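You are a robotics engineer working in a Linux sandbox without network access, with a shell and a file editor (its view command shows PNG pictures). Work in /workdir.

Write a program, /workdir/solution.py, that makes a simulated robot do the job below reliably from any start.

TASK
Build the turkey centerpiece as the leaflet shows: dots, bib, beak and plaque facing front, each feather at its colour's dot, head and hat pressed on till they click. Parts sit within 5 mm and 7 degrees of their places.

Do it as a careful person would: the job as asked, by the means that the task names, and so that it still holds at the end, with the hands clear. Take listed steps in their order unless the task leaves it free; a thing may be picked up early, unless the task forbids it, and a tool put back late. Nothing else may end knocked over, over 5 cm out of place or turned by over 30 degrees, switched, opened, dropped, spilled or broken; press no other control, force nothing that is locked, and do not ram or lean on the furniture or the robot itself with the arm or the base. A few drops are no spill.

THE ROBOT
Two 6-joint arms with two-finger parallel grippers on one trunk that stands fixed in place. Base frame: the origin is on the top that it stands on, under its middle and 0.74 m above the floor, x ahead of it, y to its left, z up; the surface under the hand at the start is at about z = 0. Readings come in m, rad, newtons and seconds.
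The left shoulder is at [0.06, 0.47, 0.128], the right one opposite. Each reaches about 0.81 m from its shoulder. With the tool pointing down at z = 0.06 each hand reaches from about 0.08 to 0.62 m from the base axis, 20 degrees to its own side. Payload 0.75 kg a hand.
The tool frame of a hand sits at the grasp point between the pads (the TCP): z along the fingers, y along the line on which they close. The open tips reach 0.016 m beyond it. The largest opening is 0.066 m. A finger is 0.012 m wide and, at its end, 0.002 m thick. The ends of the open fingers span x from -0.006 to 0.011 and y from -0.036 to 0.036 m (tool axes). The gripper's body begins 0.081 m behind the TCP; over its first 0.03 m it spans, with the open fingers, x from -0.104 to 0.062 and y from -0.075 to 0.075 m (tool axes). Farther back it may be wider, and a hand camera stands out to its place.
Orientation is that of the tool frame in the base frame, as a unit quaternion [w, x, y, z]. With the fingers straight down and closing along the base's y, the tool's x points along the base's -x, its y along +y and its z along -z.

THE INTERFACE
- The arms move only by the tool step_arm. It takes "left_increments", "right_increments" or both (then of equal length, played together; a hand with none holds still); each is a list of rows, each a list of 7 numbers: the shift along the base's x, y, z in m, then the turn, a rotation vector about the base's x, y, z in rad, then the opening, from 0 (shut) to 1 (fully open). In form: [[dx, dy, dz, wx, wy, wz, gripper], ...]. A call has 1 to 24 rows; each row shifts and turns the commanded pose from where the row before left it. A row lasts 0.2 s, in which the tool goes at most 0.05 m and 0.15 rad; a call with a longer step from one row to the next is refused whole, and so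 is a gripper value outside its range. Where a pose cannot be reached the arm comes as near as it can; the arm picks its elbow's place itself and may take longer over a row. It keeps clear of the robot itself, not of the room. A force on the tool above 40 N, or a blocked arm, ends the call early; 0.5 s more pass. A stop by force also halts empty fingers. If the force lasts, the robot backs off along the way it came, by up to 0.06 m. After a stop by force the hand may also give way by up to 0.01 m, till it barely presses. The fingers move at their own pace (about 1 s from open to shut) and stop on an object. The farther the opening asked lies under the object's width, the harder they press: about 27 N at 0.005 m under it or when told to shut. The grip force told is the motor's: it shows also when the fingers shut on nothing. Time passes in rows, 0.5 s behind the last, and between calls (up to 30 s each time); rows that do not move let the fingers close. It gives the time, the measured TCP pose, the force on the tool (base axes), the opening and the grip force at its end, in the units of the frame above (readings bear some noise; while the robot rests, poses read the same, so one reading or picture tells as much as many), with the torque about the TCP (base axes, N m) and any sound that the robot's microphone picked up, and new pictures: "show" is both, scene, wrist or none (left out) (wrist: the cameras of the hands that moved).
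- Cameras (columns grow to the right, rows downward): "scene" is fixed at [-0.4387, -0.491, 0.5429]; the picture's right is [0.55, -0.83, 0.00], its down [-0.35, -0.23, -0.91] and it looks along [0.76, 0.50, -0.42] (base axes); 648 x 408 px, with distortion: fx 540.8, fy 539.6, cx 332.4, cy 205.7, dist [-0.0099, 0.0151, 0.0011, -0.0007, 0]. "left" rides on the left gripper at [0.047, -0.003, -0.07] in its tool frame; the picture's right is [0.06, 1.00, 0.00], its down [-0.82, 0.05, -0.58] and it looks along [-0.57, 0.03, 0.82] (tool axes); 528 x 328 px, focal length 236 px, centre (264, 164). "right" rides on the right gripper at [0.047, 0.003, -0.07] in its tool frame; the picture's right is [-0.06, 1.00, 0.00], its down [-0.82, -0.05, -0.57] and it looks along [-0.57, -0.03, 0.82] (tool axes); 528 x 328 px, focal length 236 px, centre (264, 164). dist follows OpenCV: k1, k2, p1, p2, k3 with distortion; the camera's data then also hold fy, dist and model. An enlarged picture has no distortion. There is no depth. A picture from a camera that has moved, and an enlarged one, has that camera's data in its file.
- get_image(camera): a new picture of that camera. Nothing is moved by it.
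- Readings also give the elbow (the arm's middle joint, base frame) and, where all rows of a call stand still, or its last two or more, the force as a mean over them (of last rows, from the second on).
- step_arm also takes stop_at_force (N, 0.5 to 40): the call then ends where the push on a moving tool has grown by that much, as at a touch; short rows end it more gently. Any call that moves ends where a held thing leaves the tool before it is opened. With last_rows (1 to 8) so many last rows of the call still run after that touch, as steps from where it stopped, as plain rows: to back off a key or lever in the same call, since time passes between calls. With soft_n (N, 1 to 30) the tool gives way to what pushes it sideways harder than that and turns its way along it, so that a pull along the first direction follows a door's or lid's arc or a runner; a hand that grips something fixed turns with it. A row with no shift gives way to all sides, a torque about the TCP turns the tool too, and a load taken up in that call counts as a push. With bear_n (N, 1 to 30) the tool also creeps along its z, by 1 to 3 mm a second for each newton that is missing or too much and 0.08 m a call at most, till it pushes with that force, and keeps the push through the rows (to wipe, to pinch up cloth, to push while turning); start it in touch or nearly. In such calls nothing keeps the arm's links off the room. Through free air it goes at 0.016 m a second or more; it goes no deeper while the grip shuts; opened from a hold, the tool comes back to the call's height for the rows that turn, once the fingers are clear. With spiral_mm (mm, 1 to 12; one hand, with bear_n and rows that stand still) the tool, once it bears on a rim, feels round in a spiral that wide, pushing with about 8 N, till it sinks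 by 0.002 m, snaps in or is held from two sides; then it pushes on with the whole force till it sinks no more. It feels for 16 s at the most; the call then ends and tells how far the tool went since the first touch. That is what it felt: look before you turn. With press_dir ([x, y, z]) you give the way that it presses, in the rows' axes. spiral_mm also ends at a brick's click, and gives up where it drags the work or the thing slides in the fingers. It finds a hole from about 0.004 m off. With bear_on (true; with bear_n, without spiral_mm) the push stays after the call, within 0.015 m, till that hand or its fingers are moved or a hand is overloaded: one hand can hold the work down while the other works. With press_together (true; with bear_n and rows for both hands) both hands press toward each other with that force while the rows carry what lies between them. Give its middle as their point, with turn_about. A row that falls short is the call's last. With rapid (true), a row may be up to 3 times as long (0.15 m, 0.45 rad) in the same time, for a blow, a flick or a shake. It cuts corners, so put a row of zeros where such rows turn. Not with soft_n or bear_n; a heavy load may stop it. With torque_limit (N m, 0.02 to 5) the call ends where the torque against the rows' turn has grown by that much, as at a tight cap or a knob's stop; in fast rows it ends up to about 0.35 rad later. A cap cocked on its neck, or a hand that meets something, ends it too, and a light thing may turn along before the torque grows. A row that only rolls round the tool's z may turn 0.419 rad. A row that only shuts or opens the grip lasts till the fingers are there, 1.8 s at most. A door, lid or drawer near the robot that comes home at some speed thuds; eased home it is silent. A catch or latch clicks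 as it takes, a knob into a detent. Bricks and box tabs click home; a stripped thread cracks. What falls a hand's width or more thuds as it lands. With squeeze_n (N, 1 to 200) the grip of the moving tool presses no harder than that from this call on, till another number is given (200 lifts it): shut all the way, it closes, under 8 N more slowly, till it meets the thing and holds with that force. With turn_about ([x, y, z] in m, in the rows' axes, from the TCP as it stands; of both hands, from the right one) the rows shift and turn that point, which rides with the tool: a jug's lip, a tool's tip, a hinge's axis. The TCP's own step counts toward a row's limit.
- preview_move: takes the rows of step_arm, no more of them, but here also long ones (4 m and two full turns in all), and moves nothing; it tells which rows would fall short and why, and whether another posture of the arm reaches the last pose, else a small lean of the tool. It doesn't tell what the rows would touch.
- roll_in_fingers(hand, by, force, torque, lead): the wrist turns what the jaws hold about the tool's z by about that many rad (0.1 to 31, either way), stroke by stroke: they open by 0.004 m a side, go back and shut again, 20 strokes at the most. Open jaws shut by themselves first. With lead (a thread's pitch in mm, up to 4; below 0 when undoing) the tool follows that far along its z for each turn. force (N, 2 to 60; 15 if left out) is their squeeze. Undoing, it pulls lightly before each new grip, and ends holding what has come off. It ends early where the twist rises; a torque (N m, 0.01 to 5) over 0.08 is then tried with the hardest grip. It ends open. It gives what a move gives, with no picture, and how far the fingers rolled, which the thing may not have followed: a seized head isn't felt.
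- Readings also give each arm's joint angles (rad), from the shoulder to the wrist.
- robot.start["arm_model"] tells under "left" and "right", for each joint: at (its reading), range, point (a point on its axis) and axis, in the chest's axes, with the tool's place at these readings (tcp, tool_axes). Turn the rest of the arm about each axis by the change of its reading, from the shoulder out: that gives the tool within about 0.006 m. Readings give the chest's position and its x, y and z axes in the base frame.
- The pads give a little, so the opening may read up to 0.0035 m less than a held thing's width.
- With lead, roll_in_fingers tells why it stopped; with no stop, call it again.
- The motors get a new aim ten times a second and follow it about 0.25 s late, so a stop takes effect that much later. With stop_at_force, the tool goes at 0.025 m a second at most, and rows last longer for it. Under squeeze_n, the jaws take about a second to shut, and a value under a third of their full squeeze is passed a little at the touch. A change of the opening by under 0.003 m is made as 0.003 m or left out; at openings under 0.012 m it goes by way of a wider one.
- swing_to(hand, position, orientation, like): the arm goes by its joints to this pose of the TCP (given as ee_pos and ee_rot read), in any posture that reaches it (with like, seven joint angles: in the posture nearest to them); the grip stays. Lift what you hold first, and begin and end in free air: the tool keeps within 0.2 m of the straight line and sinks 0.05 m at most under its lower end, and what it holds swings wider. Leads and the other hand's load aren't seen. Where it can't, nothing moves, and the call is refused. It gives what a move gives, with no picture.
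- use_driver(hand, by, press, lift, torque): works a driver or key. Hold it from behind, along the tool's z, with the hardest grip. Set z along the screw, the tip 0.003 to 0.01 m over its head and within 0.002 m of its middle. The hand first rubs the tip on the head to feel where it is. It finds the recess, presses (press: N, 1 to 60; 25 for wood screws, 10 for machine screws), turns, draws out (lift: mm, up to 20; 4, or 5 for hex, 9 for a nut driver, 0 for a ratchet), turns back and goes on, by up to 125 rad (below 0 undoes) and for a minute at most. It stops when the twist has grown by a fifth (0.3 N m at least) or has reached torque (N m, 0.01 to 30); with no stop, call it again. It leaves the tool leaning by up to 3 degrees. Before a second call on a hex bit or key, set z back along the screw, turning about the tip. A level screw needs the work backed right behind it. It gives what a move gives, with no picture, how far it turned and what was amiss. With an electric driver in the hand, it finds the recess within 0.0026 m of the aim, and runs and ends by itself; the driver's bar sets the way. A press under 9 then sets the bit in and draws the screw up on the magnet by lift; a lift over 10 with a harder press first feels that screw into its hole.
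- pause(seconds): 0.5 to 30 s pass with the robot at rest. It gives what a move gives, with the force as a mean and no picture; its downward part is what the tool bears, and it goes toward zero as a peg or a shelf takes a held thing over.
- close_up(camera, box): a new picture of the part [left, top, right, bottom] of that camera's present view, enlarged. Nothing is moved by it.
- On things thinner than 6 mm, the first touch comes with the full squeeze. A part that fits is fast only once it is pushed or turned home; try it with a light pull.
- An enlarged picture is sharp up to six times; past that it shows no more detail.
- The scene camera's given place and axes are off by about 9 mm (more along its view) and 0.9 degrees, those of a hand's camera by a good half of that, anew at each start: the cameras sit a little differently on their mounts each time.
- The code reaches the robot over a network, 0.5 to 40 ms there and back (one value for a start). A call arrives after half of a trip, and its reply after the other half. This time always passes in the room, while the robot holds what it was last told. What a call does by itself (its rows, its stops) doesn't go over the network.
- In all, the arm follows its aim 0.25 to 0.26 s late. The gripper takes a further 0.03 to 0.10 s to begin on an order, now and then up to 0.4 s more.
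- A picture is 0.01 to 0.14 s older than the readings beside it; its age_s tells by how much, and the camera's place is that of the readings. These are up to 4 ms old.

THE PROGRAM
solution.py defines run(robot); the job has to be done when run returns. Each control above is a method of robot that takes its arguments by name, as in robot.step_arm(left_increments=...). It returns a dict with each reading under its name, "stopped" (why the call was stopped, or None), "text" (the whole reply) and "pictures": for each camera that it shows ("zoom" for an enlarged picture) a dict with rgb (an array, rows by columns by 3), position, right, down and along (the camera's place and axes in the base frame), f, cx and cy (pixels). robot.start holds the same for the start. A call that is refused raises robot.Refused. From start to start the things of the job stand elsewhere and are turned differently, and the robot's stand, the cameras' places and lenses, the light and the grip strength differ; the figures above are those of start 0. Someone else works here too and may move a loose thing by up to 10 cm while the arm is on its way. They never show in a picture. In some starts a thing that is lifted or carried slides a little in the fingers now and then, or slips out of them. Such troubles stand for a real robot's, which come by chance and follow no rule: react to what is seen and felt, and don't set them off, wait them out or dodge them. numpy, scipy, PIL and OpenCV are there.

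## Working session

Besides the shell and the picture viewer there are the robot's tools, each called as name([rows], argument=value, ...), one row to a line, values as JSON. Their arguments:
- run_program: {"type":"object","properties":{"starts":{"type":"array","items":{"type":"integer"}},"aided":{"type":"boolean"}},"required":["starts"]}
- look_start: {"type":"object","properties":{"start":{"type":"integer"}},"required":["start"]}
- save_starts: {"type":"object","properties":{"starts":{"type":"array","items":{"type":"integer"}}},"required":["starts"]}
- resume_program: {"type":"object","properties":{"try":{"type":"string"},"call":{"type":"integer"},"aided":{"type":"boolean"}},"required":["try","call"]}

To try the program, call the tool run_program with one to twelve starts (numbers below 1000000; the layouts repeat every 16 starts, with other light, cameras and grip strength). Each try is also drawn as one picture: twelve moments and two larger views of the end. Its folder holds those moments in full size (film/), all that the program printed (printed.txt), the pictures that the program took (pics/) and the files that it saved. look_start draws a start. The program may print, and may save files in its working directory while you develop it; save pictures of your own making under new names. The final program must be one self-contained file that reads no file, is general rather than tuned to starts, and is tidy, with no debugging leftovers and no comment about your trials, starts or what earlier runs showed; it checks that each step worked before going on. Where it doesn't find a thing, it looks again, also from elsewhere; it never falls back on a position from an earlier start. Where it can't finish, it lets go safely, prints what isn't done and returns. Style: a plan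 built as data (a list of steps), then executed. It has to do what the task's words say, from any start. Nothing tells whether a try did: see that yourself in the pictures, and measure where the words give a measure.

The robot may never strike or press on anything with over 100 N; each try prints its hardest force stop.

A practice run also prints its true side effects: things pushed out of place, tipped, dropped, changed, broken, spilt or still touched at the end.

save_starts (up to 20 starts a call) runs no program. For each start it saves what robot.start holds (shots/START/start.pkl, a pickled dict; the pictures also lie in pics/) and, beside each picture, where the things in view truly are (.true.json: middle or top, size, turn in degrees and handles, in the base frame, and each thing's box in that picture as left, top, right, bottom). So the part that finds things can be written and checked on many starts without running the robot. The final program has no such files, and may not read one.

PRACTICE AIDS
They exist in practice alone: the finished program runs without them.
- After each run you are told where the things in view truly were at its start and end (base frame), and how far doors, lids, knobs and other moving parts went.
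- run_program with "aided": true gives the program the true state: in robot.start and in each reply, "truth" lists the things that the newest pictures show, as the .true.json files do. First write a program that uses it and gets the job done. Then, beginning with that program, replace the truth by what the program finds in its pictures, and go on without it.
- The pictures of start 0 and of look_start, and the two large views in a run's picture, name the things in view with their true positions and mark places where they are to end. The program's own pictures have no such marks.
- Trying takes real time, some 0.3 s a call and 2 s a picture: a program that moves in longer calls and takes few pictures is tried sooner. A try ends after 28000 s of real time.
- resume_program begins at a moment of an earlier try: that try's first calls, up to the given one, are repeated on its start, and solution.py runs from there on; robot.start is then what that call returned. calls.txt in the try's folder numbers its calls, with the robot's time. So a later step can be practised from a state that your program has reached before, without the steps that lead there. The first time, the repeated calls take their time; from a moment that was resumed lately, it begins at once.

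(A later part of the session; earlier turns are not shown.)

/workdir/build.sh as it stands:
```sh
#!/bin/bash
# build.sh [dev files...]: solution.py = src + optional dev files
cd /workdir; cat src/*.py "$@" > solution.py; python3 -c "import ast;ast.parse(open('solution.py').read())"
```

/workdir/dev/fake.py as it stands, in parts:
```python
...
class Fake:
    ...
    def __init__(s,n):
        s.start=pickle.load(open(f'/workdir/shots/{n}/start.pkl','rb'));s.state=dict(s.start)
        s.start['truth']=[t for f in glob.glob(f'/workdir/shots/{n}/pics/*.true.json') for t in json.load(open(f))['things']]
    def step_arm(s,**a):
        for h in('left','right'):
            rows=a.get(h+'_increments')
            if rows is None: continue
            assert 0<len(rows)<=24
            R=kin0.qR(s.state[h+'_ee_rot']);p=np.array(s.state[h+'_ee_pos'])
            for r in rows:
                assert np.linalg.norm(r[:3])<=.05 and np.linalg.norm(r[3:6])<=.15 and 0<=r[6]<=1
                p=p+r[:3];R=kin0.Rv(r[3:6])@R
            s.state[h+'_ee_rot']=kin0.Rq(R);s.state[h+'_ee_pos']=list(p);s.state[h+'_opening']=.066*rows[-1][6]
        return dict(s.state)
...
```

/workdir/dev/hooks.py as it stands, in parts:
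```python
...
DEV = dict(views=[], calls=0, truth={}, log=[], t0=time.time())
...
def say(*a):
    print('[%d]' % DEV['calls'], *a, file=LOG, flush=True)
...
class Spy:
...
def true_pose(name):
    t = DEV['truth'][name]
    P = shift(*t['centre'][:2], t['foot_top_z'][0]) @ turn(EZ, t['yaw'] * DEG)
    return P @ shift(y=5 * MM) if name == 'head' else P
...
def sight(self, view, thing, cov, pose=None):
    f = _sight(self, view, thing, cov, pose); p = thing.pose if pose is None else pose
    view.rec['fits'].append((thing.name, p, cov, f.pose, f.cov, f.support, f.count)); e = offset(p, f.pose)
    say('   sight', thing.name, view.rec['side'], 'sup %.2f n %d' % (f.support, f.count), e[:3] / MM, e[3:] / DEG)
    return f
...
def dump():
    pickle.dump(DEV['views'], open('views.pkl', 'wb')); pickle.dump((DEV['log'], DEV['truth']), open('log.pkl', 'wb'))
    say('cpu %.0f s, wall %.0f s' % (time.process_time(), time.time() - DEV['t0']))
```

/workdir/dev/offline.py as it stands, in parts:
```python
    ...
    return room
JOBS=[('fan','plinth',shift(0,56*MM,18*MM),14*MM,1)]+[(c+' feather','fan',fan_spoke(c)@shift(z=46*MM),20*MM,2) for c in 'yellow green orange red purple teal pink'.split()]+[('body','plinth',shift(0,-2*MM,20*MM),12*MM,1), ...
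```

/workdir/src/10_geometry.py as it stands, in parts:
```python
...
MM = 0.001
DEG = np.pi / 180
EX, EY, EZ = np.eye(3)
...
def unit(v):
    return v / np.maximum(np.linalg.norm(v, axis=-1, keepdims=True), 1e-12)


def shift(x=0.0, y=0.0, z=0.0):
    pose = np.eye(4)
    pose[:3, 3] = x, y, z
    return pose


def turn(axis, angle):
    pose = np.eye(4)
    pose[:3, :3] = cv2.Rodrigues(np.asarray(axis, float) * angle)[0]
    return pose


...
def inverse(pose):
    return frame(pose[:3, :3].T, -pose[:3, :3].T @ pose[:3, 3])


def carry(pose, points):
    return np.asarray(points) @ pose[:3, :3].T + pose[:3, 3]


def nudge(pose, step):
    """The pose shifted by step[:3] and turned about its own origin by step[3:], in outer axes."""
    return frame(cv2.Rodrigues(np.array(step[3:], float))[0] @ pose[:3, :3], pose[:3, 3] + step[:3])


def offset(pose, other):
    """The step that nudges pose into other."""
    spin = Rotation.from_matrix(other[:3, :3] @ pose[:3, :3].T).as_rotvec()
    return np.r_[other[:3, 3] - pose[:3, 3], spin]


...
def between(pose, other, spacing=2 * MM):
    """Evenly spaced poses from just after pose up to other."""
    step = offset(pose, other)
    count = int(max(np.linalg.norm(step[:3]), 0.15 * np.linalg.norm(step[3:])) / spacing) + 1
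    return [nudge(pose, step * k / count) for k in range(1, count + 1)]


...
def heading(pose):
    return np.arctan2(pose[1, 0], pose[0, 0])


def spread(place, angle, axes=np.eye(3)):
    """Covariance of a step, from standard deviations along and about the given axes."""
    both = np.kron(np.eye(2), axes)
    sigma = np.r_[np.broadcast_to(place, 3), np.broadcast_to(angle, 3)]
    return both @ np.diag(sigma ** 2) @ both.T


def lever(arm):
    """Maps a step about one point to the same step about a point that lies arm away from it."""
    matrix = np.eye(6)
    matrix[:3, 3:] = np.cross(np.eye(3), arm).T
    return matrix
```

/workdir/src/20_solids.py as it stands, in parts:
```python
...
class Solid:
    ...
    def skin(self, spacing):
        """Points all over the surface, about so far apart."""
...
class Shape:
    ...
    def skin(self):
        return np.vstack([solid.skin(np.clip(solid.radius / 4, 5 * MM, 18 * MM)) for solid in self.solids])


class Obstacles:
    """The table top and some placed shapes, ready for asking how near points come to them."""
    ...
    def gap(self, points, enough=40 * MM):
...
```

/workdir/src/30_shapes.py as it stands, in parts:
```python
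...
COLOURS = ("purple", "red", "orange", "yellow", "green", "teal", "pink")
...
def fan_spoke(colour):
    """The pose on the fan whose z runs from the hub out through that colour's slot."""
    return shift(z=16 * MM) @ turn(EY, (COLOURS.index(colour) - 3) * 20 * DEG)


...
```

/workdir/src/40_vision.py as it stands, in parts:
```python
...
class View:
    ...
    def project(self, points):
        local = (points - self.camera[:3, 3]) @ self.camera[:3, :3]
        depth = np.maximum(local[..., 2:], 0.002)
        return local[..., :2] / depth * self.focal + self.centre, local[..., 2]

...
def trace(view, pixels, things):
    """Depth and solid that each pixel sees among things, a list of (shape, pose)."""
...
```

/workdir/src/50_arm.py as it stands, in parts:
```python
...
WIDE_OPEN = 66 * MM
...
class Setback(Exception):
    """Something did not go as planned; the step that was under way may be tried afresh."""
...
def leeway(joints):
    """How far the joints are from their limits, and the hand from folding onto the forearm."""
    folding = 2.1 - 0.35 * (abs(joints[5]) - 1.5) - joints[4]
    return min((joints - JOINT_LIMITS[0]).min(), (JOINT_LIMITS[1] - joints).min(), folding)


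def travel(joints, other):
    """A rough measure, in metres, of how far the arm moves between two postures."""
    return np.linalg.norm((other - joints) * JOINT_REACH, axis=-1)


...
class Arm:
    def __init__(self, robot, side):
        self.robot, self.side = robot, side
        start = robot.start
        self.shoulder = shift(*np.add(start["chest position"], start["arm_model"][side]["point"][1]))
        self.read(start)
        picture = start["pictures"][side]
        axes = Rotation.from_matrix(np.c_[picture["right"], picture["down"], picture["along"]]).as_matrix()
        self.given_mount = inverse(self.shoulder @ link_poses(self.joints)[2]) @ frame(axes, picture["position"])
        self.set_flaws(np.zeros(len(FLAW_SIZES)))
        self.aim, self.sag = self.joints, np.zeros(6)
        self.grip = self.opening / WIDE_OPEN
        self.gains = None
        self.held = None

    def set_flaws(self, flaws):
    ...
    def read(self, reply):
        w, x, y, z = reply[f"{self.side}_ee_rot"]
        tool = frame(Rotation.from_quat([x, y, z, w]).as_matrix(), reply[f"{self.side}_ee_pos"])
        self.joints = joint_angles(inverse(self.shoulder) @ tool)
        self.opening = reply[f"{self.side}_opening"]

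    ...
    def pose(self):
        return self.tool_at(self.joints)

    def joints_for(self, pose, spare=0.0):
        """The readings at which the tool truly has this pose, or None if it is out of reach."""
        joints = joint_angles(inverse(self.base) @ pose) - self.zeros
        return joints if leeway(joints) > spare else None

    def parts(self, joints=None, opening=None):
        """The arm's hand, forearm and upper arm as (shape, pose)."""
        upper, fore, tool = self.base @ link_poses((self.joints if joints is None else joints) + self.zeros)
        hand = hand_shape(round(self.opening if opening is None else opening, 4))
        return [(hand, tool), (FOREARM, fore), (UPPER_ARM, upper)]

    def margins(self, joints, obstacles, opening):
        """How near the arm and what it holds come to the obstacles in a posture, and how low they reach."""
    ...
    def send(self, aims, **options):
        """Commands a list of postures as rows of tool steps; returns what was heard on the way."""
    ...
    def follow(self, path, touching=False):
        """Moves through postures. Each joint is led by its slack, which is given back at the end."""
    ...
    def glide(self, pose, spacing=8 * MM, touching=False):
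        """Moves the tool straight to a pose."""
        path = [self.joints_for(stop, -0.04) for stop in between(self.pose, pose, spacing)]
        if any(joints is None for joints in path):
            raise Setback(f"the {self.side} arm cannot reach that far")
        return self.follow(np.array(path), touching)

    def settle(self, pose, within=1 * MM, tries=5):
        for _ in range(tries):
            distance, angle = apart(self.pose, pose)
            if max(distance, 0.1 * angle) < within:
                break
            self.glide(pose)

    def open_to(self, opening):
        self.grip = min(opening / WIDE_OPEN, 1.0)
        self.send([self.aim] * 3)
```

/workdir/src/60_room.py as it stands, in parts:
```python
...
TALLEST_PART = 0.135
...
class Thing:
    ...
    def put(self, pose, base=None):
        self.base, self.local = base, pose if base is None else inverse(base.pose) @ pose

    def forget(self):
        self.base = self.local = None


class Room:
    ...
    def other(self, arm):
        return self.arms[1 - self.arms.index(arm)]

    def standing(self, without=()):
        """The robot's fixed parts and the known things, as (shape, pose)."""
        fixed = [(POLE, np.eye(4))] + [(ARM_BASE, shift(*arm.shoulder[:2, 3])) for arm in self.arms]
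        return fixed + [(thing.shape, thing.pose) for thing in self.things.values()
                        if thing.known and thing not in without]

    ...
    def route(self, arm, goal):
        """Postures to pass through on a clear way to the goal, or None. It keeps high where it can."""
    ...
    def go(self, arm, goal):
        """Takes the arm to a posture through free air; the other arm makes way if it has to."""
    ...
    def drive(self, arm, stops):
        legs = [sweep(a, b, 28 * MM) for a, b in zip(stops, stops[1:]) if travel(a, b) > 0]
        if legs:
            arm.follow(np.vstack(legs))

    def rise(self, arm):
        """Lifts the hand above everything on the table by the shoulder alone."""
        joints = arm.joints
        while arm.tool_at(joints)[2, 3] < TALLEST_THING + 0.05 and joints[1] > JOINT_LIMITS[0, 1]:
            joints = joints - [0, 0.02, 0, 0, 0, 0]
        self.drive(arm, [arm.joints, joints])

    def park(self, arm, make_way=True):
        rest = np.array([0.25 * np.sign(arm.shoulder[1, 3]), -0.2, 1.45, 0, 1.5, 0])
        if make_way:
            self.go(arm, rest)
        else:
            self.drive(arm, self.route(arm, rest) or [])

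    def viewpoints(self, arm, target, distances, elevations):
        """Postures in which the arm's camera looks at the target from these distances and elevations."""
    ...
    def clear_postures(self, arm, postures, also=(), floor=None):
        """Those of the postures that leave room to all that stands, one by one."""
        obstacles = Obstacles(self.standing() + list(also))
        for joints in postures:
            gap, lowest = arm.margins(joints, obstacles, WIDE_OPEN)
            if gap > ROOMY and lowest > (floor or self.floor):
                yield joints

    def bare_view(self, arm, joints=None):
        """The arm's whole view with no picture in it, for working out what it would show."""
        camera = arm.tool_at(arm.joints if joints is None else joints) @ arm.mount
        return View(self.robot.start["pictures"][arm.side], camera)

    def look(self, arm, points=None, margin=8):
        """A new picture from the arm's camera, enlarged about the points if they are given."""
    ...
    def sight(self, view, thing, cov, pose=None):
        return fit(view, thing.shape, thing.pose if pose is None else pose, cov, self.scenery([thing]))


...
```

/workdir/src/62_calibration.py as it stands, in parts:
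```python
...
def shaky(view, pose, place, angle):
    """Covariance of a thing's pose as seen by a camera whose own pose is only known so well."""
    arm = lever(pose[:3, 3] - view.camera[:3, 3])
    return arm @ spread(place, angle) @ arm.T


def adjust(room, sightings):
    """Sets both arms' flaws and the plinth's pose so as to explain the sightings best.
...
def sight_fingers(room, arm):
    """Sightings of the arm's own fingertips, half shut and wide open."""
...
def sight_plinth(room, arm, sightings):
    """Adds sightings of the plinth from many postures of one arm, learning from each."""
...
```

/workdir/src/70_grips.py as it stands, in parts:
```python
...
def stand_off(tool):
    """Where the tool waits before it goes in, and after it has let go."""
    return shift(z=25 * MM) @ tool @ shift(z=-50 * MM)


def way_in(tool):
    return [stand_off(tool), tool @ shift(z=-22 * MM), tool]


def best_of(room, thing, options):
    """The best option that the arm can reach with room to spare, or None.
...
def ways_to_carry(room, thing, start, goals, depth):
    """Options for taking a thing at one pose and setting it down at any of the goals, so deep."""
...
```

```bash
cd /workdir; cat > src/72_handling.py <<'EOF'


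# ---------------------------------------------------------------- taking, moving and letting go

def recheck(room, arm, thing, doubt):
    """Corrects a standing thing's pose by a look from where the arm is."""
    tilt = (4 if thing.kind == "feather" else 0.4) * DEG
    view = room.look(arm, carry(thing.pose, thing.shape.points), 20)
    found = room.sight(view, thing, spread([doubt, doubt, 1 * MM], [tilt, tilt, 3 * DEG]))
    if found.support < 0.55:
        thing.forget()
        raise Setback(f"the {thing.name} is not where it was")
    thing.put(found.pose, thing.base)


def take(room, arm, thing, grip):
    arm.open_to(grip.gape)
    room.go(arm, arm.reach(stand_off(thing.pose @ grip.pose)))
    recheck(room, arm, thing, 4 * MM)
    arm.glide(way_in(thing.pose @ grip.pose)[1])
    recheck(room, arm, thing, 1.5 * MM)
    arm.settle(thing.pose @ grip.pose)
    arm.open_to(0)
    arm.held, arm.hold = thing, grip
    thing.put(arm.pose @ inverse(grip.pose), arm)
    if not -5 * MM < arm.opening - grip.width < 2.5 * MM:
        raise Setback(f"the fingers did not close on the {thing.name}")


def let_go(arm, base=None):
    """Opens the fingers, leaves what they held to its new base, and draws back."""
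    thing, arm.held = arm.held, None
    thing.put(thing.pose, base)
    arm.open_to(arm.hold.gape)
    for tool in way_in(arm.pose)[1::-1]:
        arm.glide(tool)


def level(pose):
    return shift(*pose[:2, 3]) @ turn(EZ, heading(pose))


def slide_path(room, thing, goal):
    """Poses along a clear way over the table from the thing's place to the goal, or None."""
    obstacles, start = Obstacles(room.standing([thing])), level(thing.pose)
    rim = thing.shape.skin[thing.shape.skin[:, 2] > 20 * MM]
    rim = rim[(abs(rim[:, :2]) > rim[:, :2].max(0) - 3 * MM).any(1)]
    ends = np.array([[*pose[:2, 3], heading(pose)] for pose in (start, goal)])
    ends[1, 2] = ends[0, 2] + offset(start, goal)[5]
    wanted = min(14 * MM, obstacles.gap(carry(start, rim)) - 1 * MM)
    for boldness in np.linspace(0, 1, 400):
        stops = np.array([ends[0], *ends + room.random.normal(size=(2, 3)) * [0.06, 0.06, 0.3] * boldness, ends[1]])
        if boldness > 0.5 and room.random.random() < 0.5:
            stops[2:, 2] -= 2 * np.pi * np.sign(ends[1, 2] - ends[0, 2])
        path = [shift(x, y) @ turn(EZ, yaw) for a, b in zip(stops, stops[1:])
                for x, y, yaw in np.linspace(a, b, int(np.linalg.norm((b - a) * [1, 1, 0.13]) / (8 * MM)) + 2)[1:]]
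        if all(obstacles.gap(carry(pose, rim)) > wanted for pose in room.random.permutation(path)):
            return path
    return None


def slide(room, thing, path):
    """Slides a thing along as much of the path as one hold allows."""
    obstacles = Obstacles(room.standing([thing]))

    def stretch(arm, grip):
        postures = []
        for tool in [stand_off(thing.pose @ grip.pose)] + [pose @ grip.pose for pose in path]:
            joints = arm.joints_for(tool, 0.06)
            if joints is None or arm.margins(joints, obstacles, grip.gape)[0] < 6 * MM:
                break
            if postures and abs(joints - postures[-1]).max() > 1 or arm.joints_for(stand_off(tool), 0.03) is None:
                break
            postures.append(joints)
        return postures[1:]

    holds = [(arm, grip, stretch(arm, grip)) for arm in room.arms for grip in GRIPS[thing.kind]]
    arm, grip, postures = max(holds, key=lambda hold: len(hold[2]) - hold[1].fault)
    if not postures:
        raise Setback(f"no hand can slide the {thing.name}")
    room.park(room.other(arm))
    take(room, arm, thing, grip)
    arm.follow(np.array(postures), touching=True)
    let_go(arm)
    thing.put(level(thing.pose))
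    return arm
EOF
cat > src/74_aligning.py <<'EOF'


# ---------------------------------------------------------------- lining a held part up with its place

def watch_posts(room, arm, base, hover, tools):
    """Two postures from which the other arm sees the held part at hover and its base, from different sides.
    They leave room for the working arm at the given tool poses."""
    watcher, thing = room.other(arm), arm.held
    spot = hover[:3, 3]
    working = [arm.parts(arm.reach(tool)) + [(thing.shape, tool @ thing.local)] for tool in tools]
    pair = [(thing.shape, hover), (base.shape, base.pose)]
    hiders = arm.parts(arm.reach(hover @ inverse(thing.local))) + room.standing([thing, base])
    marks = [carry(pose, shape.skin) for shape, pose in pair]
    marks = np.vstack([room.random.permutation(points[cdist(points, [spot])[:, 0] < 70 * MM])[:25] for points in marks])
    postures = room.viewpoints(watcher, spot, (0.21, 0.27, 0.34), (18, 30, 42))
    postures.sort(key=lambda joints: -min(leeway(joints), 0.3) + 0.2 * travel(watcher.joints, joints))
    rated = {}
    for joints in postures:
        view = room.bare_view(watcher, joints)
        away = view.camera[:3, 3] - spot
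        if tuple(away.round(3)) not in rated and any(
                True for _ in room.clear_postures(watcher, [joints], itertools.chain(*working), 0.05)):
            depth = trace(view, view.project(marks)[0], hiders)[0]
            shown = np.mean(depth > np.linalg.norm(marks - view.camera[:3, 3], axis=1))
            merit = shown ** 2 * (1 - abs(unit(away)[2] - 0.45)) / np.sqrt(np.linalg.norm(away))
            rated[tuple(away.round(3))] = joints, unit(away), merit
    if not rated:
        raise Setback(f"the {watcher.side} arm finds no place to watch from")
    postures, ways, merits = map(np.array, zip(*rated.values()))
    pairs = np.outer(merits, merits) * (0.1 + np.sqrt(np.maximum(1 - (ways @ ways.T) ** 2, 0)))
    chosen = sorted(np.unravel_index(pairs.argmax(), pairs.shape), key=lambda index: merits[index])
    return postures[chosen]


def compare(room, camera_arm, thing, base, cov):
    """Corrects the thing's pose, known to within cov, by a picture that shows it along with its base.
    Returns the new covariance, or None if the picture does not show both."""
    near = carry(base.pose, base.shape.skin)
    near = near[cdist(near, [thing.pose[:3, 3]])[:, 0] < thing.shape.radius + 45 * MM]
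    view = room.look(camera_arm, np.r_[carry(thing.pose, thing.shape.points), near])
    anchor = room.sight(view, base, shaky(view, base.pose, 1.5 * MM, 0.4 * DEG) + spread(1 * MM, 0.6 * DEG))
    if anchor.support < 0.55:
        return None
    seen_base = anchor.pose @ inverse(base.pose)
    found = room.sight(view, thing, 2 * cov + spread(1.2 * MM, 1.2 * DEG), seen_base @ thing.pose)
    if found.support < 0.55:
        return None
    arm = lever(thing.pose[:3, 3] - base.pose[:3, 3])
    sight_line = np.r_[thing.pose[:3, 3] - view.camera[:3, 3], 0, 0, 0]
    noise = found.cov + arm @ anchor.cov @ arm.T + np.outer(sight_line, sight_line) * 0.006 ** 2
    gain = cov @ np.linalg.inv(cov + noise + spread(0.1 * MM, 0.15 * DEG))
    thing.put(nudge(thing.pose, gain @ offset(thing.pose, inverse(seen_base) @ found.pose)), thing.base)
    return cov - gain @ cov
EOF
python3 - <<'EOF'
s=open('/workdir/src/50_arm.py').read()
s=s.replace('''        self.held = None
''','''        self.held = self.hold = None
''')
s=s.replace('''    def parts(self, joints''','''    def reach(self, pose):
        joints = self.joints_for(pose, -0.04)
        if joints is None:
            raise Setback(f"the {self.side} arm cannot reach that far")
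        return joints

    def parts(self, joints''')
s=s.replace('''        path = [self.joints_for(stop, -0.04) for stop in between(self.pose, pose, spacing)]
        if any(joints is None for joints in path):
            raise Setback(f"the {self.side} arm cannot reach that far")
        return self.follow(np.array(path), touching)''','''        return self.follow(np.array([self.reach(stop) for stop in between(self.pose, pose, spacing)]), touching)''')
s=s.replace('''        self.grip = min(opening / WIDE_OPEN, 1.0)
        self.send([self.aim] * 3)''','''        if self.grip != min(opening / WIDE_OPEN, 1.0):
            self.grip = min(opening / WIDE_OPEN, 1.0)
            self.send([self.aim] * 3)''')
open('/workdir/src/50_arm.py','w').write(s)
s=open('/workdir/src/60_room.py').read()
s=s.replace('''        if legs:
            arm.follow(np.vstack(legs))
''','''        if travel(stops[0], stops[-1]) > 3 * MM:
            arm.follow(np.vstack(legs))

    def peer(self, arm, goal):
        """Takes an empty hand to a posture to look from, and spreads its fingers out of the view."""
        self.go(arm, goal)
        arm.open_to(WIDE_OPEN)
''')
s=s.replace("self.drive(arm, self.route(arm, rest) or [])","self.drive(arm, self.route(arm, rest) or [arm.joints])")
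open('/workdir/src/60_room.py','w').write(s)
EOF
cat > dev/prep.py <<'EOF'
# dev: calibration + poses from truth
def prep(robot):
    room=Room(robot);T=room.things;S=[]
    for arm in room.arms: room.rise(arm)
    for arm in room.arms:
        side=np.sign(arm.shoulder[1,3])
        P=room.viewpoints(arm,np.array([.3,.15*side,0]),(.42,),(75,))
        room.go(arm,min(room.clear_postures(arm,P,room.other(arm).parts()),key=lambda q:travel(q,arm.joints)))
        room.look(arm);S+=sight_fingers(room,arm);room.park(arm)
    adjust(room,S)
    T['plinth'].put(true_pose('plinth'));DEV['quiet']=1
    for arm in room.arms:
        sight_plinth(room,arm,S);room.park(arm)
    r=adjust(room,S);say('rms',r[39:].reshape(-1,6).std(0));DEV['quiet']=0
    DEV['G']=G=T['plinth'].pose@inverse(true_pose('plinth'))
    for n,t in T.items():
        if n in DEV['truth'] and n!='plinth': t.put(G@true_pose(n))
    for c in COLOURS:
        t=T[c+' feather']
        if t.known: t.put(t.pose,T['holder'])
    room.floor=TALLEST_PART
    return room
def refind(room,thing):
    thing.put(DEV['G']@true_pose(thing.name));say('refind',thing.name)
def tr(n):
    t=DEV['truth'][n];return '%s c %s yaw %s tilt %s z %s'%(n,t['centre'],t['yaw'],t['tilt'],t['foot_top_z'])
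JOBS=[('fan','plinth',shift(0,56*MM,18*MM),14*MM,1)]+[(c+' feather','fan',fan_spoke(c)@shift(z=46*MM),20*MM,2) for c in 'yellow green orange red purple teal pink'.split()]+[('body','plinth',shift(0,-2*MM,20*MM),12*MM,1),('head','body',shift(z=84*MM),7*MM,1),('hat','head',shift(z=35.7*MM),7*MM,24),('plaque','plinth',shift(0,-60*MM,20*MM),12*MM,1)]
def set_plinth(room):
    T=room.things;pl=T['plinth'];ob=Obstacles(room.standing([pl]));sk=pl.shape.skin;sk=sk[sk[:,2]>.02]
    C=[(np.hypot(x-.31,y-.05)+abs(da)*.002,shift(x,y)@turn(EZ,np.arctan2(y-.47,x-.06)+(90+da)*DEG)) for x in np.arange(.22,.4,.01) for y in np.arange(-.1,.12,.01) for da in (-10,-5,0,5)]
    goal=next(P for c,P in sorted(C,key=lambda e:e[0]) if ob.gap(carry(P,sk))>.018)
    for k in range(4):
        e=offset(pl.pose,goal);say('plinth to go',e[:2]/MM,e[5]/DEG)
        if np.linalg.norm(e[:2])<8*MM and abs(e[5])<4*DEG: break
        path=slide_path(room,pl,goal);say('path',path and len(path))
        arm=slide(room,pl,path)
        P=list(room.clear_postures(arm,room.viewpoints(arm,pl.middle,(.36,),(60,75)),room.other(arm).parts()))
        room.peer(arm,min(P,key=lambda q:travel(q,arm.joints)))
        v=room.look(arm,carry(pl.pose,pl.shape.points),25);f=room.sight(v,pl,spread([8*MM,8*MM,.5*MM],np.array([.2,.2,6])*DEG));pl.put(level(f.pose));say(tr('plinth'))
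EOF
cat > dev/e7.py <<'EOF'
def hover_over(room,n,b,seat,d,sym):
    T=room.things;thing,base=T[n],T[b]
    o=best_of(room,thing,ways_to_carry(room,thing,thing.pose,[base.pose@seat@turn(EZ,k*2*np.pi/sym) for k in range(sym)],d))
    arm,grip,tools,goal=o;w=room.other(arm);say('==',n,arm.side,'lean %.0f'%np.degrees(np.arccos(-grip.pose[2,2])))
    room.park(w)
    take(room,arm,thing,grip);say('opening',arm.opening,'for',grip.width,DEV['last'][arm.side+'_grasp_force'])
    arm.glide(thing.pose@shift(z=(45 if 'feather' in n else 30)*MM)@grip.pose)
    hover=goal@shift(z=d+4*MM);posts=watch_posts(room,arm,base,hover,tools[:4])
    room.go(arm,arm.reach(tools[0]));room.peer(w,posts[0])
    cov=spread(1.5*MM,2*DEG)
    def cmp(a):
        nonlocal cov
        p=thing.pose;c=compare(room,a,thing,base,cov)
        if c is None: say('  cmp failed',a.side);return
        cov=c;R=goal[:3,:3];e=offset(p,thing.pose);say('  cmp',a.side,e[:3]@R/MM,e[3:]@R/DEG,'sd',np.sqrt(np.diag(R.T@c[:3,:3]@R))/MM,np.sqrt(np.diag(R.T@c[3:,3:]@R))/DEG)
    def err():
        e=offset(goal,thing.pose);R=goal[:3,:3];return np.r_[e[:3]@R/MM,e[3:]@R/DEG]
    cmp(w);arm.glide(hover@shift(z=2*MM)@inverse(thing.local));cov=cov+spread(.3*MM,.15*DEG)
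    cmp(w);room.peer(w,posts[1]);cmp(w);cmp(arm)
    for k in range(4):
        arm.glide(hover@inverse(thing.local));say('  at',err())
    cov=cov+spread(.2*MM,.1*DEG);cmp(w)
    return arm,w,thing,base,goal,cmp,err
def run2(robot):
    room=prep(robot);set_plinth(room)
    for job in JOBS[:2]:
        arm,w,thing,base,goal,cmp,err=hover_over(room,*job)
        for z in (job[3]-4*MM,job[3]-10*MM,-4*MM,-8*MM):
            arm.glide(goal@shift(z=z)@inverse(thing.local),spacing=2*MM,touching=True);say('  push',z,err(),DEV['last'][arm.side+'_ft_force'])
        cmp(w);say(tr(thing.name))
        if err()[2]>job[3]-4:
            ax=-goal[:3,2]
            r=robot.step_arm(**{arm.side+'_increments':[[0,0,0,0,0,0,0]]*3},bear_n=10,spiral_mm=3,press_dir=list(map(float,ax)));arm.read(r);say('spiral',r['text'][:600]);say(err())
            cmp(w);say(tr(thing.name));r=robot.step_arm(**{arm.side+'_increments':[[0,0,0,0,0,0,0]]*6});arm.read(r);say('after',err(),r[arm.side+'_ft_force']);arm.aim=arm.joints;arm.sag=arm.sag*0
        arm.follow(arm.joints[None],True)
        let_go(arm,base);cmp(w);say(err(),tr(thing.name))
EOF
python3 - <<'EOF'
s=open('/workdir/dev/hooks.py').read()
s=s.replace("    say('   sight'","    if not DEV.get('quiet'): say('   sight'")
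open('/workdir/dev/hooks.py','w').write(s)
s=open('/workdir/dev/fake.py').read()
s=s.replace("s.state[h+'_opening']=.066*rows[-1][6]","s.state[h+'_opening']=.066*rows[-1][6] or max(0,s.state[h+'_opening']-.017) if rows[-1][6] or s.g.get(h) else s.state[h+'_opening'];s.g[h]=rows[-1][6]")
s=s.replace("s.state=dict(s.start)","s.state=dict(s.start);s.g={}")
open('/workdir/dev/fake.py','w').write(s)
EOF
./build.sh dev/hooks.py dev/prep.py dev/e7.py; time python3 dev/fake.py 0; grep -v sight /tmp/fake/dev.txt | cut -c1-150 | head -20
```

```text
Traceback (most recent call last):
  File "/workdir/dev/fake.py", line 29, in <module>
    G['run'](Fake(int(sys.argv[1])))
    ~^^^^^^^
KeyError: 'run'

real	0m0.397s
user	0m0.551s
sys	0m0.032s
```

```bash
cd /workdir; cat >> dev/hooks.py <<'EOF'
def run(robot):
    try: run2(Spy(robot))
    except Setback as e: say('SETBACK', e); print('SETBACK', e)
    finally: dump()
EOF
./build.sh dev/hooks.py dev/prep.py dev/e7.py; time python3 dev/fake.py 0; grep -v sight /tmp/fake/dev.txt | cut -c1-150 | head -20
```

```text
[68] rms [0. 0. 0. 0. 0. 0.]
[68] plinth to go [104. -23.] -4.237280465761086
[68] path 16
[83] plinth c [0.206, 0.073, 0.016] yaw 35.0 tilt 0 z [0.0, 0.032]
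[83] plinth to go [0. 0.] -5.913582687721098e-15
[83] == fan right lean 20
[93] opening 0.017600000000000005 for 0.018600000000000002 0.1
[99]   cmp left [0. 0. 0.] [ 0.  0. -0.] sd [0.78 0.54 0.49] [0.34 0.34 0.34]
[101]   cmp left [ 0.  0. -0.] [ 0.  0. -0.] sd [0.62 0.41 0.43] [0.18 0.18 0.18]
[105]   cmp left [0. 0. 0.] [ 0.  0. -0.] sd [0.25 0.25 0.22] [0.14 0.14 0.14]
[106]   cmp right [0. 0. 0.] [0. 0. 0.] sd [0.18 0.18 0.21] [0.11 0.11 0.11]
[107]   at [ 0. -0. 18. -0. -0.  0.]
[108]   at [ 0. -0. 18. -0. -0.  0.]
[109]   at [ 0. -0. 18. -0. -0.  0.]
[110]   at [ 0. -0. 18. -0. -0. -0.]
[111]   cmp left [-0. -0.  0.] [0. 0. 0.] sd [0.2  0.25 0.23] [0.12 0.12 0.12]
[112]   push 0.01 [ 0. -0. 10. -0.  0.  0.] [0.1, 1.2, 0.7]
[113]   push 0.004 [ 0. -0.  4.  0. -0. -0.] [0.1, 1.2, 0.7]
[114]   push -0.004 [ 0.  0. -4. -0. -0.  0.] [0.1, 1.2, 0.7]
[115]   push -0.008 [-0.  0. -8. -0.  0. -0.] [0.1, 1.2, 0.7]
real	0m3.810s
user	0m3.865s
sys	0m0.144s
```

run_program(starts=[0,3,5,8], aided=true)

```text
start 0: the program ran to its end; ended at 497 s after 223 calls; force stops 0; side effects: none; picture: runs/011_start0/film.png
truly, at the start (base frame, m): turkey plinth middle [0.206, 0.073, 0.016], turned 35.0 degrees; tail fan middle [0.428, -0.274, 0.041], turned -85.0 degrees; purple feather middle [0.451, 0.388, 0.066], turned -106.0 degrees; red feather middle [0.356, 0.384, 0.066], turned -106.0 degrees; orange feather middle [0.391, 0.503, 0.066], turned -106.0 degrees; yellow feather middle [0.434, 0.329, 0.066], turned -106.0 degrees; green feather middle [0.339, 0.324, 0.066], turned -106.0 degrees; teal feather middle [0.469, 0.448, 0.066], turned -106.0 degrees; pink feather middle [0.373, 0.443, 0.066], turned -106.0 degrees; turkey body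 middle [0.488, -0.025, 0.045], turned -89.0 degrees; thanks plaque middle [0.203, -0.305, 0.018], turned 108.0 degrees; turkey head middle [0.321, -0.241, 0.021], turned -143.0 degrees; pilgrim hat middle [0.455, -0.403, 0.014], turned 169.0 degrees; feather holder middle [0.408, 0.401, 0.013], turned -106.0 degrees; turkey leaflet middle [0.682, 0.276, 0.133], turned -99.0 degrees
truly, at the end (base frame, m): turkey plinth middle [0.299, 0.048, 0.016], turned 31.0 degrees; tail fan middle [0.27, 0.096, 0.062], turned 31.0 degrees; purple feather middle [0.451, 0.388, 0.066], turned -106.0 degrees; red feather middle [0.356, 0.384, 0.066], turned -106.0 degrees; orange feather middle [0.391, 0.503, 0.066], turned -106.0 degrees; yellow feather middle [0.271, 0.099, 0.141], turned -149.0 degrees; green feather middle [0.339, 0.324, 0.066], turned -106.0 degrees; teal feather middle [0.468, 0.448, 0.066], turned -106.0 degrees; pink feather middle [0.373, 0.443, 0.066], turned -106.0 degrees; turkey body middle [0.488, -0.025, 0.045], turned -89.0 degrees; thanks plaque middle [0.203, -0.305, 0.018], turned 108.0 degrees; turkey head middle [0.321, -0.241, 0.021], turned -143.0 degrees; pilgrim hat middle [0.455, -0.403, 0.014], turned 169.0 degrees; feather holder middle [0.408, 0.401, 0.013], turned -106.0 degrees; turkey leaflet middle [0.682, 0.276, 0.133], turned -99.0 degrees

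start 3: the program ran to its end; ended at 165 s after 65 calls; force stops 0; side effects: none; picture: runs/011_start3/film.png
truly, at the start (base frame, m): turkey plinth middle [0.385, -0.014, 0.016], turned -147.0 degrees; tail fan middle [0.484, -0.274, 0.041], turned -53.0 degrees; purple feather middle [0.335, 0.385, 0.066], turned -88.0 degrees; red feather middle [0.246, 0.351, 0.066], turned -88.0 degrees; orange feather middle [0.242, 0.475, 0.066], turned -88.0 degrees; yellow feather middle [0.337, 0.323, 0.066], turned -88.0 degrees; green feather middle [0.248, 0.289, 0.066], turned -88.0 degrees; teal feather middle [0.333, 0.447, 0.066], turned -88.0 degrees; pink feather middle [0.244, 0.413, 0.066], turned -88.0 degrees; turkey body middle [0.127, 0.042, 0.045], turned 53.0 degrees; thanks plaque middle [0.224, -0.174, 0.018], turned -85.0 degrees; turkey head middle [0.27, -0.331, 0.021], turned -95.0 degrees; pilgrim hat middle [0.383, -0.369, 0.014], turned -119.0 degrees; feather holder middle [0.29, 0.384, 0.013], turned -88.0 degrees; turkey leaflet middle [0.537, 0.367, 0.133], turned -90.0 degrees; yellow tempera bottle middle [0.735, -0.4, 0.071], turned 0.0 degrees
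truly, at the end (base frame, m): turkey plinth middle [0.385, -0.014, 0.016], turned -147.0 degrees; tail fan middle [0.484, -0.274, 0.041], turned -53.0 degrees; purple feather middle [0.335, 0.385, 0.066], turned -88.0 degrees; red feather middle [0.246, 0.351, 0.066], turned -88.0 degrees; orange feather middle [0.242, 0.475, 0.066], turned -88.0 degrees; yellow feather middle [0.337, 0.323, 0.066], turned -88.0 degrees; green feather middle [0.248, 0.289, 0.066], turned -88.0 degrees; teal feather middle [0.333, 0.447, 0.066], turned -88.0 degrees; pink feather middle [0.244, 0.413, 0.066], turned -88.0 degrees; turkey body middle [0.127, 0.042, 0.045], turned 53.0 degrees; thanks plaque middle [0.224, -0.174, 0.018], turned -85.0 degrees; turkey head middle [0.27, -0.331, 0.021], turned -95.0 degrees; pilgrim hat middle [0.383, -0.369, 0.014], turned -119.0 degrees; turkey leaflet middle [0.537, 0.367, 0.133], turned -90.0 degrees; feather holder middle [0.29, 0.384, 0.013], turned -88.0 degrees
SETBACK no hand can slide the plinth

start 5: the program ran to its end; ended at 511 s after 228 calls; force stops 0; side effects: none; picture: runs/011_start5/film.png
truly, at the start (base frame, m): turkey plinth middle [0.275, 0.09, 0.016], turned 163.0 degrees; tail fan middle [0.472, -0.252, 0.041], turned -112.0 degrees; purple feather middle [0.374, 0.336, 0.066], turned -99.0 degrees; red feather middle [0.281, 0.32, 0.066], turned -99.0 degrees; orange feather middle [0.3, 0.442, 0.066], turned -99.0 degrees; yellow feather middle [0.365, 0.275, 0.066], turned -99.0 degrees; green feather middle [0.271, 0.258, 0.066], turned -99.0 degrees; teal feather middle [0.384, 0.397, 0.066], turned -99.0 degrees; pink feather middle [0.291, 0.381, 0.066], turned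 -99.0 degrees; turkey body middle [0.101, -0.091, 0.045], turned 137.0 degrees; thanks plaque middle [0.279, -0.153, 0.018], turned -86.0 degrees; turkey head middle [0.336, -0.214, 0.021], turned -87.0 degrees; pilgrim hat middle [0.435, -0.417, 0.014], turned 27.0 degrees; feather holder middle [0.33, 0.343, 0.013], turned -99.0 degrees; turkey leaflet middle [0.664, 0.428, 0.133], turned -93.0 degrees
truly, at the end (base frame, m): turkey plinth middle [0.317, 0.052, 0.016], turned 35.0 degrees; tail fan middle [0.285, 0.098, 0.062], turned 35.0 degrees; purple feather middle [0.374, 0.336, 0.066], turned -99.0 degrees; red feather middle [0.28, 0.32, 0.066], turned -99.0 degrees; orange feather middle [0.3, 0.442, 0.066], turned -99.0 degrees; yellow feather middle [0.287, 0.099, 0.14], turned -145.0 degrees; green feather middle [0.27, 0.259, 0.066], turned -99.0 degrees; teal feather middle [0.384, 0.397, 0.066], turned -99.0 degrees; pink feather middle [0.29, 0.381, 0.066], turned -99.0 degrees; turkey body middle [0.101, -0.091, 0.045], turned 137.0 degrees; thanks plaque middle [0.279, -0.153, 0.018], turned -86.0 degrees; turkey head middle [0.336, -0.214, 0.021], turned -87.0 degrees; pilgrim hat middle [0.435, -0.417, 0.014], turned 27.0 degrees; feather holder middle [0.33, 0.343, 0.013], turned -99.0 degrees

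start 8: the program crashed; ended at 0 s after 1 calls; force stops 0; side effects: none; picture: runs/011_start8/film.png
truly, at the start (base frame, m): turkey plinth middle [0.262, 0.149, 0.016], turned 2.0 degrees; tail fan middle [0.365, -0.26, 0.041], turned -80.0 degrees; purple feather middle [0.396, 0.469, 0.066], turned -61.0 degrees; red feather middle [0.332, 0.398, 0.066], turned -61.0 degrees; orange feather middle [0.272, 0.507, 0.066], turned -61.0 degrees; yellow feather middle [0.425, 0.414, 0.066], turned -61.0 degrees; green feather middle [0.362, 0.344, 0.066], turned -61.0 degrees; teal feather middle [0.366, 0.523, 0.066], turned -61.0 degrees; pink feather middle [0.302, 0.452, 0.066], turned -61.0 degrees; turkey body middle [0.49, -0.011, 0.045], turned -4.0 degrees; thanks plaque middle [0.178, -0.153, 0.018], turned -54.0 degrees; turkey head middle [0.267, -0.194, 0.021], turned -114.0 degrees; pilgrim hat middle [0.165, -0.368, 0.014], turned -115.0 degrees; feather holder middle [0.356, 0.447, 0.013], turned -61.0 degrees; turkey leaflet middle [0.626, 0.44, 0.133], turned -78.0 degrees
truly, at the end (base frame, m): turkey plinth middle [0.262, 0.149, 0.016], turned 2.0 degrees; tail fan middle [0.365, -0.26, 0.041], turned -80.0 degrees; purple feather middle [0.396, 0.469, 0.066], turned -61.0 degrees; red feather middle [0.332, 0.398, 0.066], turned -61.0 degrees; orange feather middle [0.272, 0.507, 0.066], turned -61.0 degrees; yellow feather middle [0.425, 0.414, 0.066], turned -61.0 degrees; green feather middle [0.362, 0.344, 0.066], turned -61.0 degrees; teal feather middle [0.366, 0.523, 0.066], turned -61.0 degrees; pink feather middle [0.302, 0.452, 0.066], turned -61.0 degrees; turkey body middle [0.49, -0.011, 0.045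], turned -4.0 degrees; thanks plaque middle [0.178, -0.153, 0.018], turned -54.0 degrees; turkey head middle [0.267, -0.194, 0.021], turned -114.0 degrees; pilgrim hat middle [0.165, -0.368, 0.014], turned -115.0 degrees; feather holder middle [0.356, 0.447, 0.013], turned -61.0 degrees; turkey leaflet middle [0.626, 0.44, 0.133], turned -78.0 degrees
Traceback (most recent call last):
  File "solution.py", line 1267, in run
    try: run2(Spy(robot))
         ~~~~^^^^^^^^^^^^
  File "solution.py", line 1333, in run2
    room=prep(robot);set_plinth(room)
  File "solution.py", line 1273, in prep
    for arm in room.arms: room.rise(arm)
                          ~~~~~~~~~^^^^^
  File "solution.py", line 856, in rise
    self.drive(arm, [arm.joints, joints])
    ~~~~~~~~~~^^^^^^^^^^^^^^^^^^^^^^^^^^^
  File "solution.py", line 844, in drive
    arm.follow(np.vstack(legs))
    ~~~~~~~~~~^^^^^^^^^^^^^^^^^
  File "solution.py", line 730, in follow
    heard = self.send(np.array(aims + [path[-1]]) + self.sag)
  File "solution.py", line 717, in send
    reply = self.robot.step_arm(**{f"{self.side}_increments": rows[first:first + 24]}, **options)
  File "solution.py", line 1239, in call
    r = f(**a); DEV['calls'] += 1; DEV['last'] = r; note_truth(r)
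Refused: 1.0015151515151515 is not a number from 0 to 1
```

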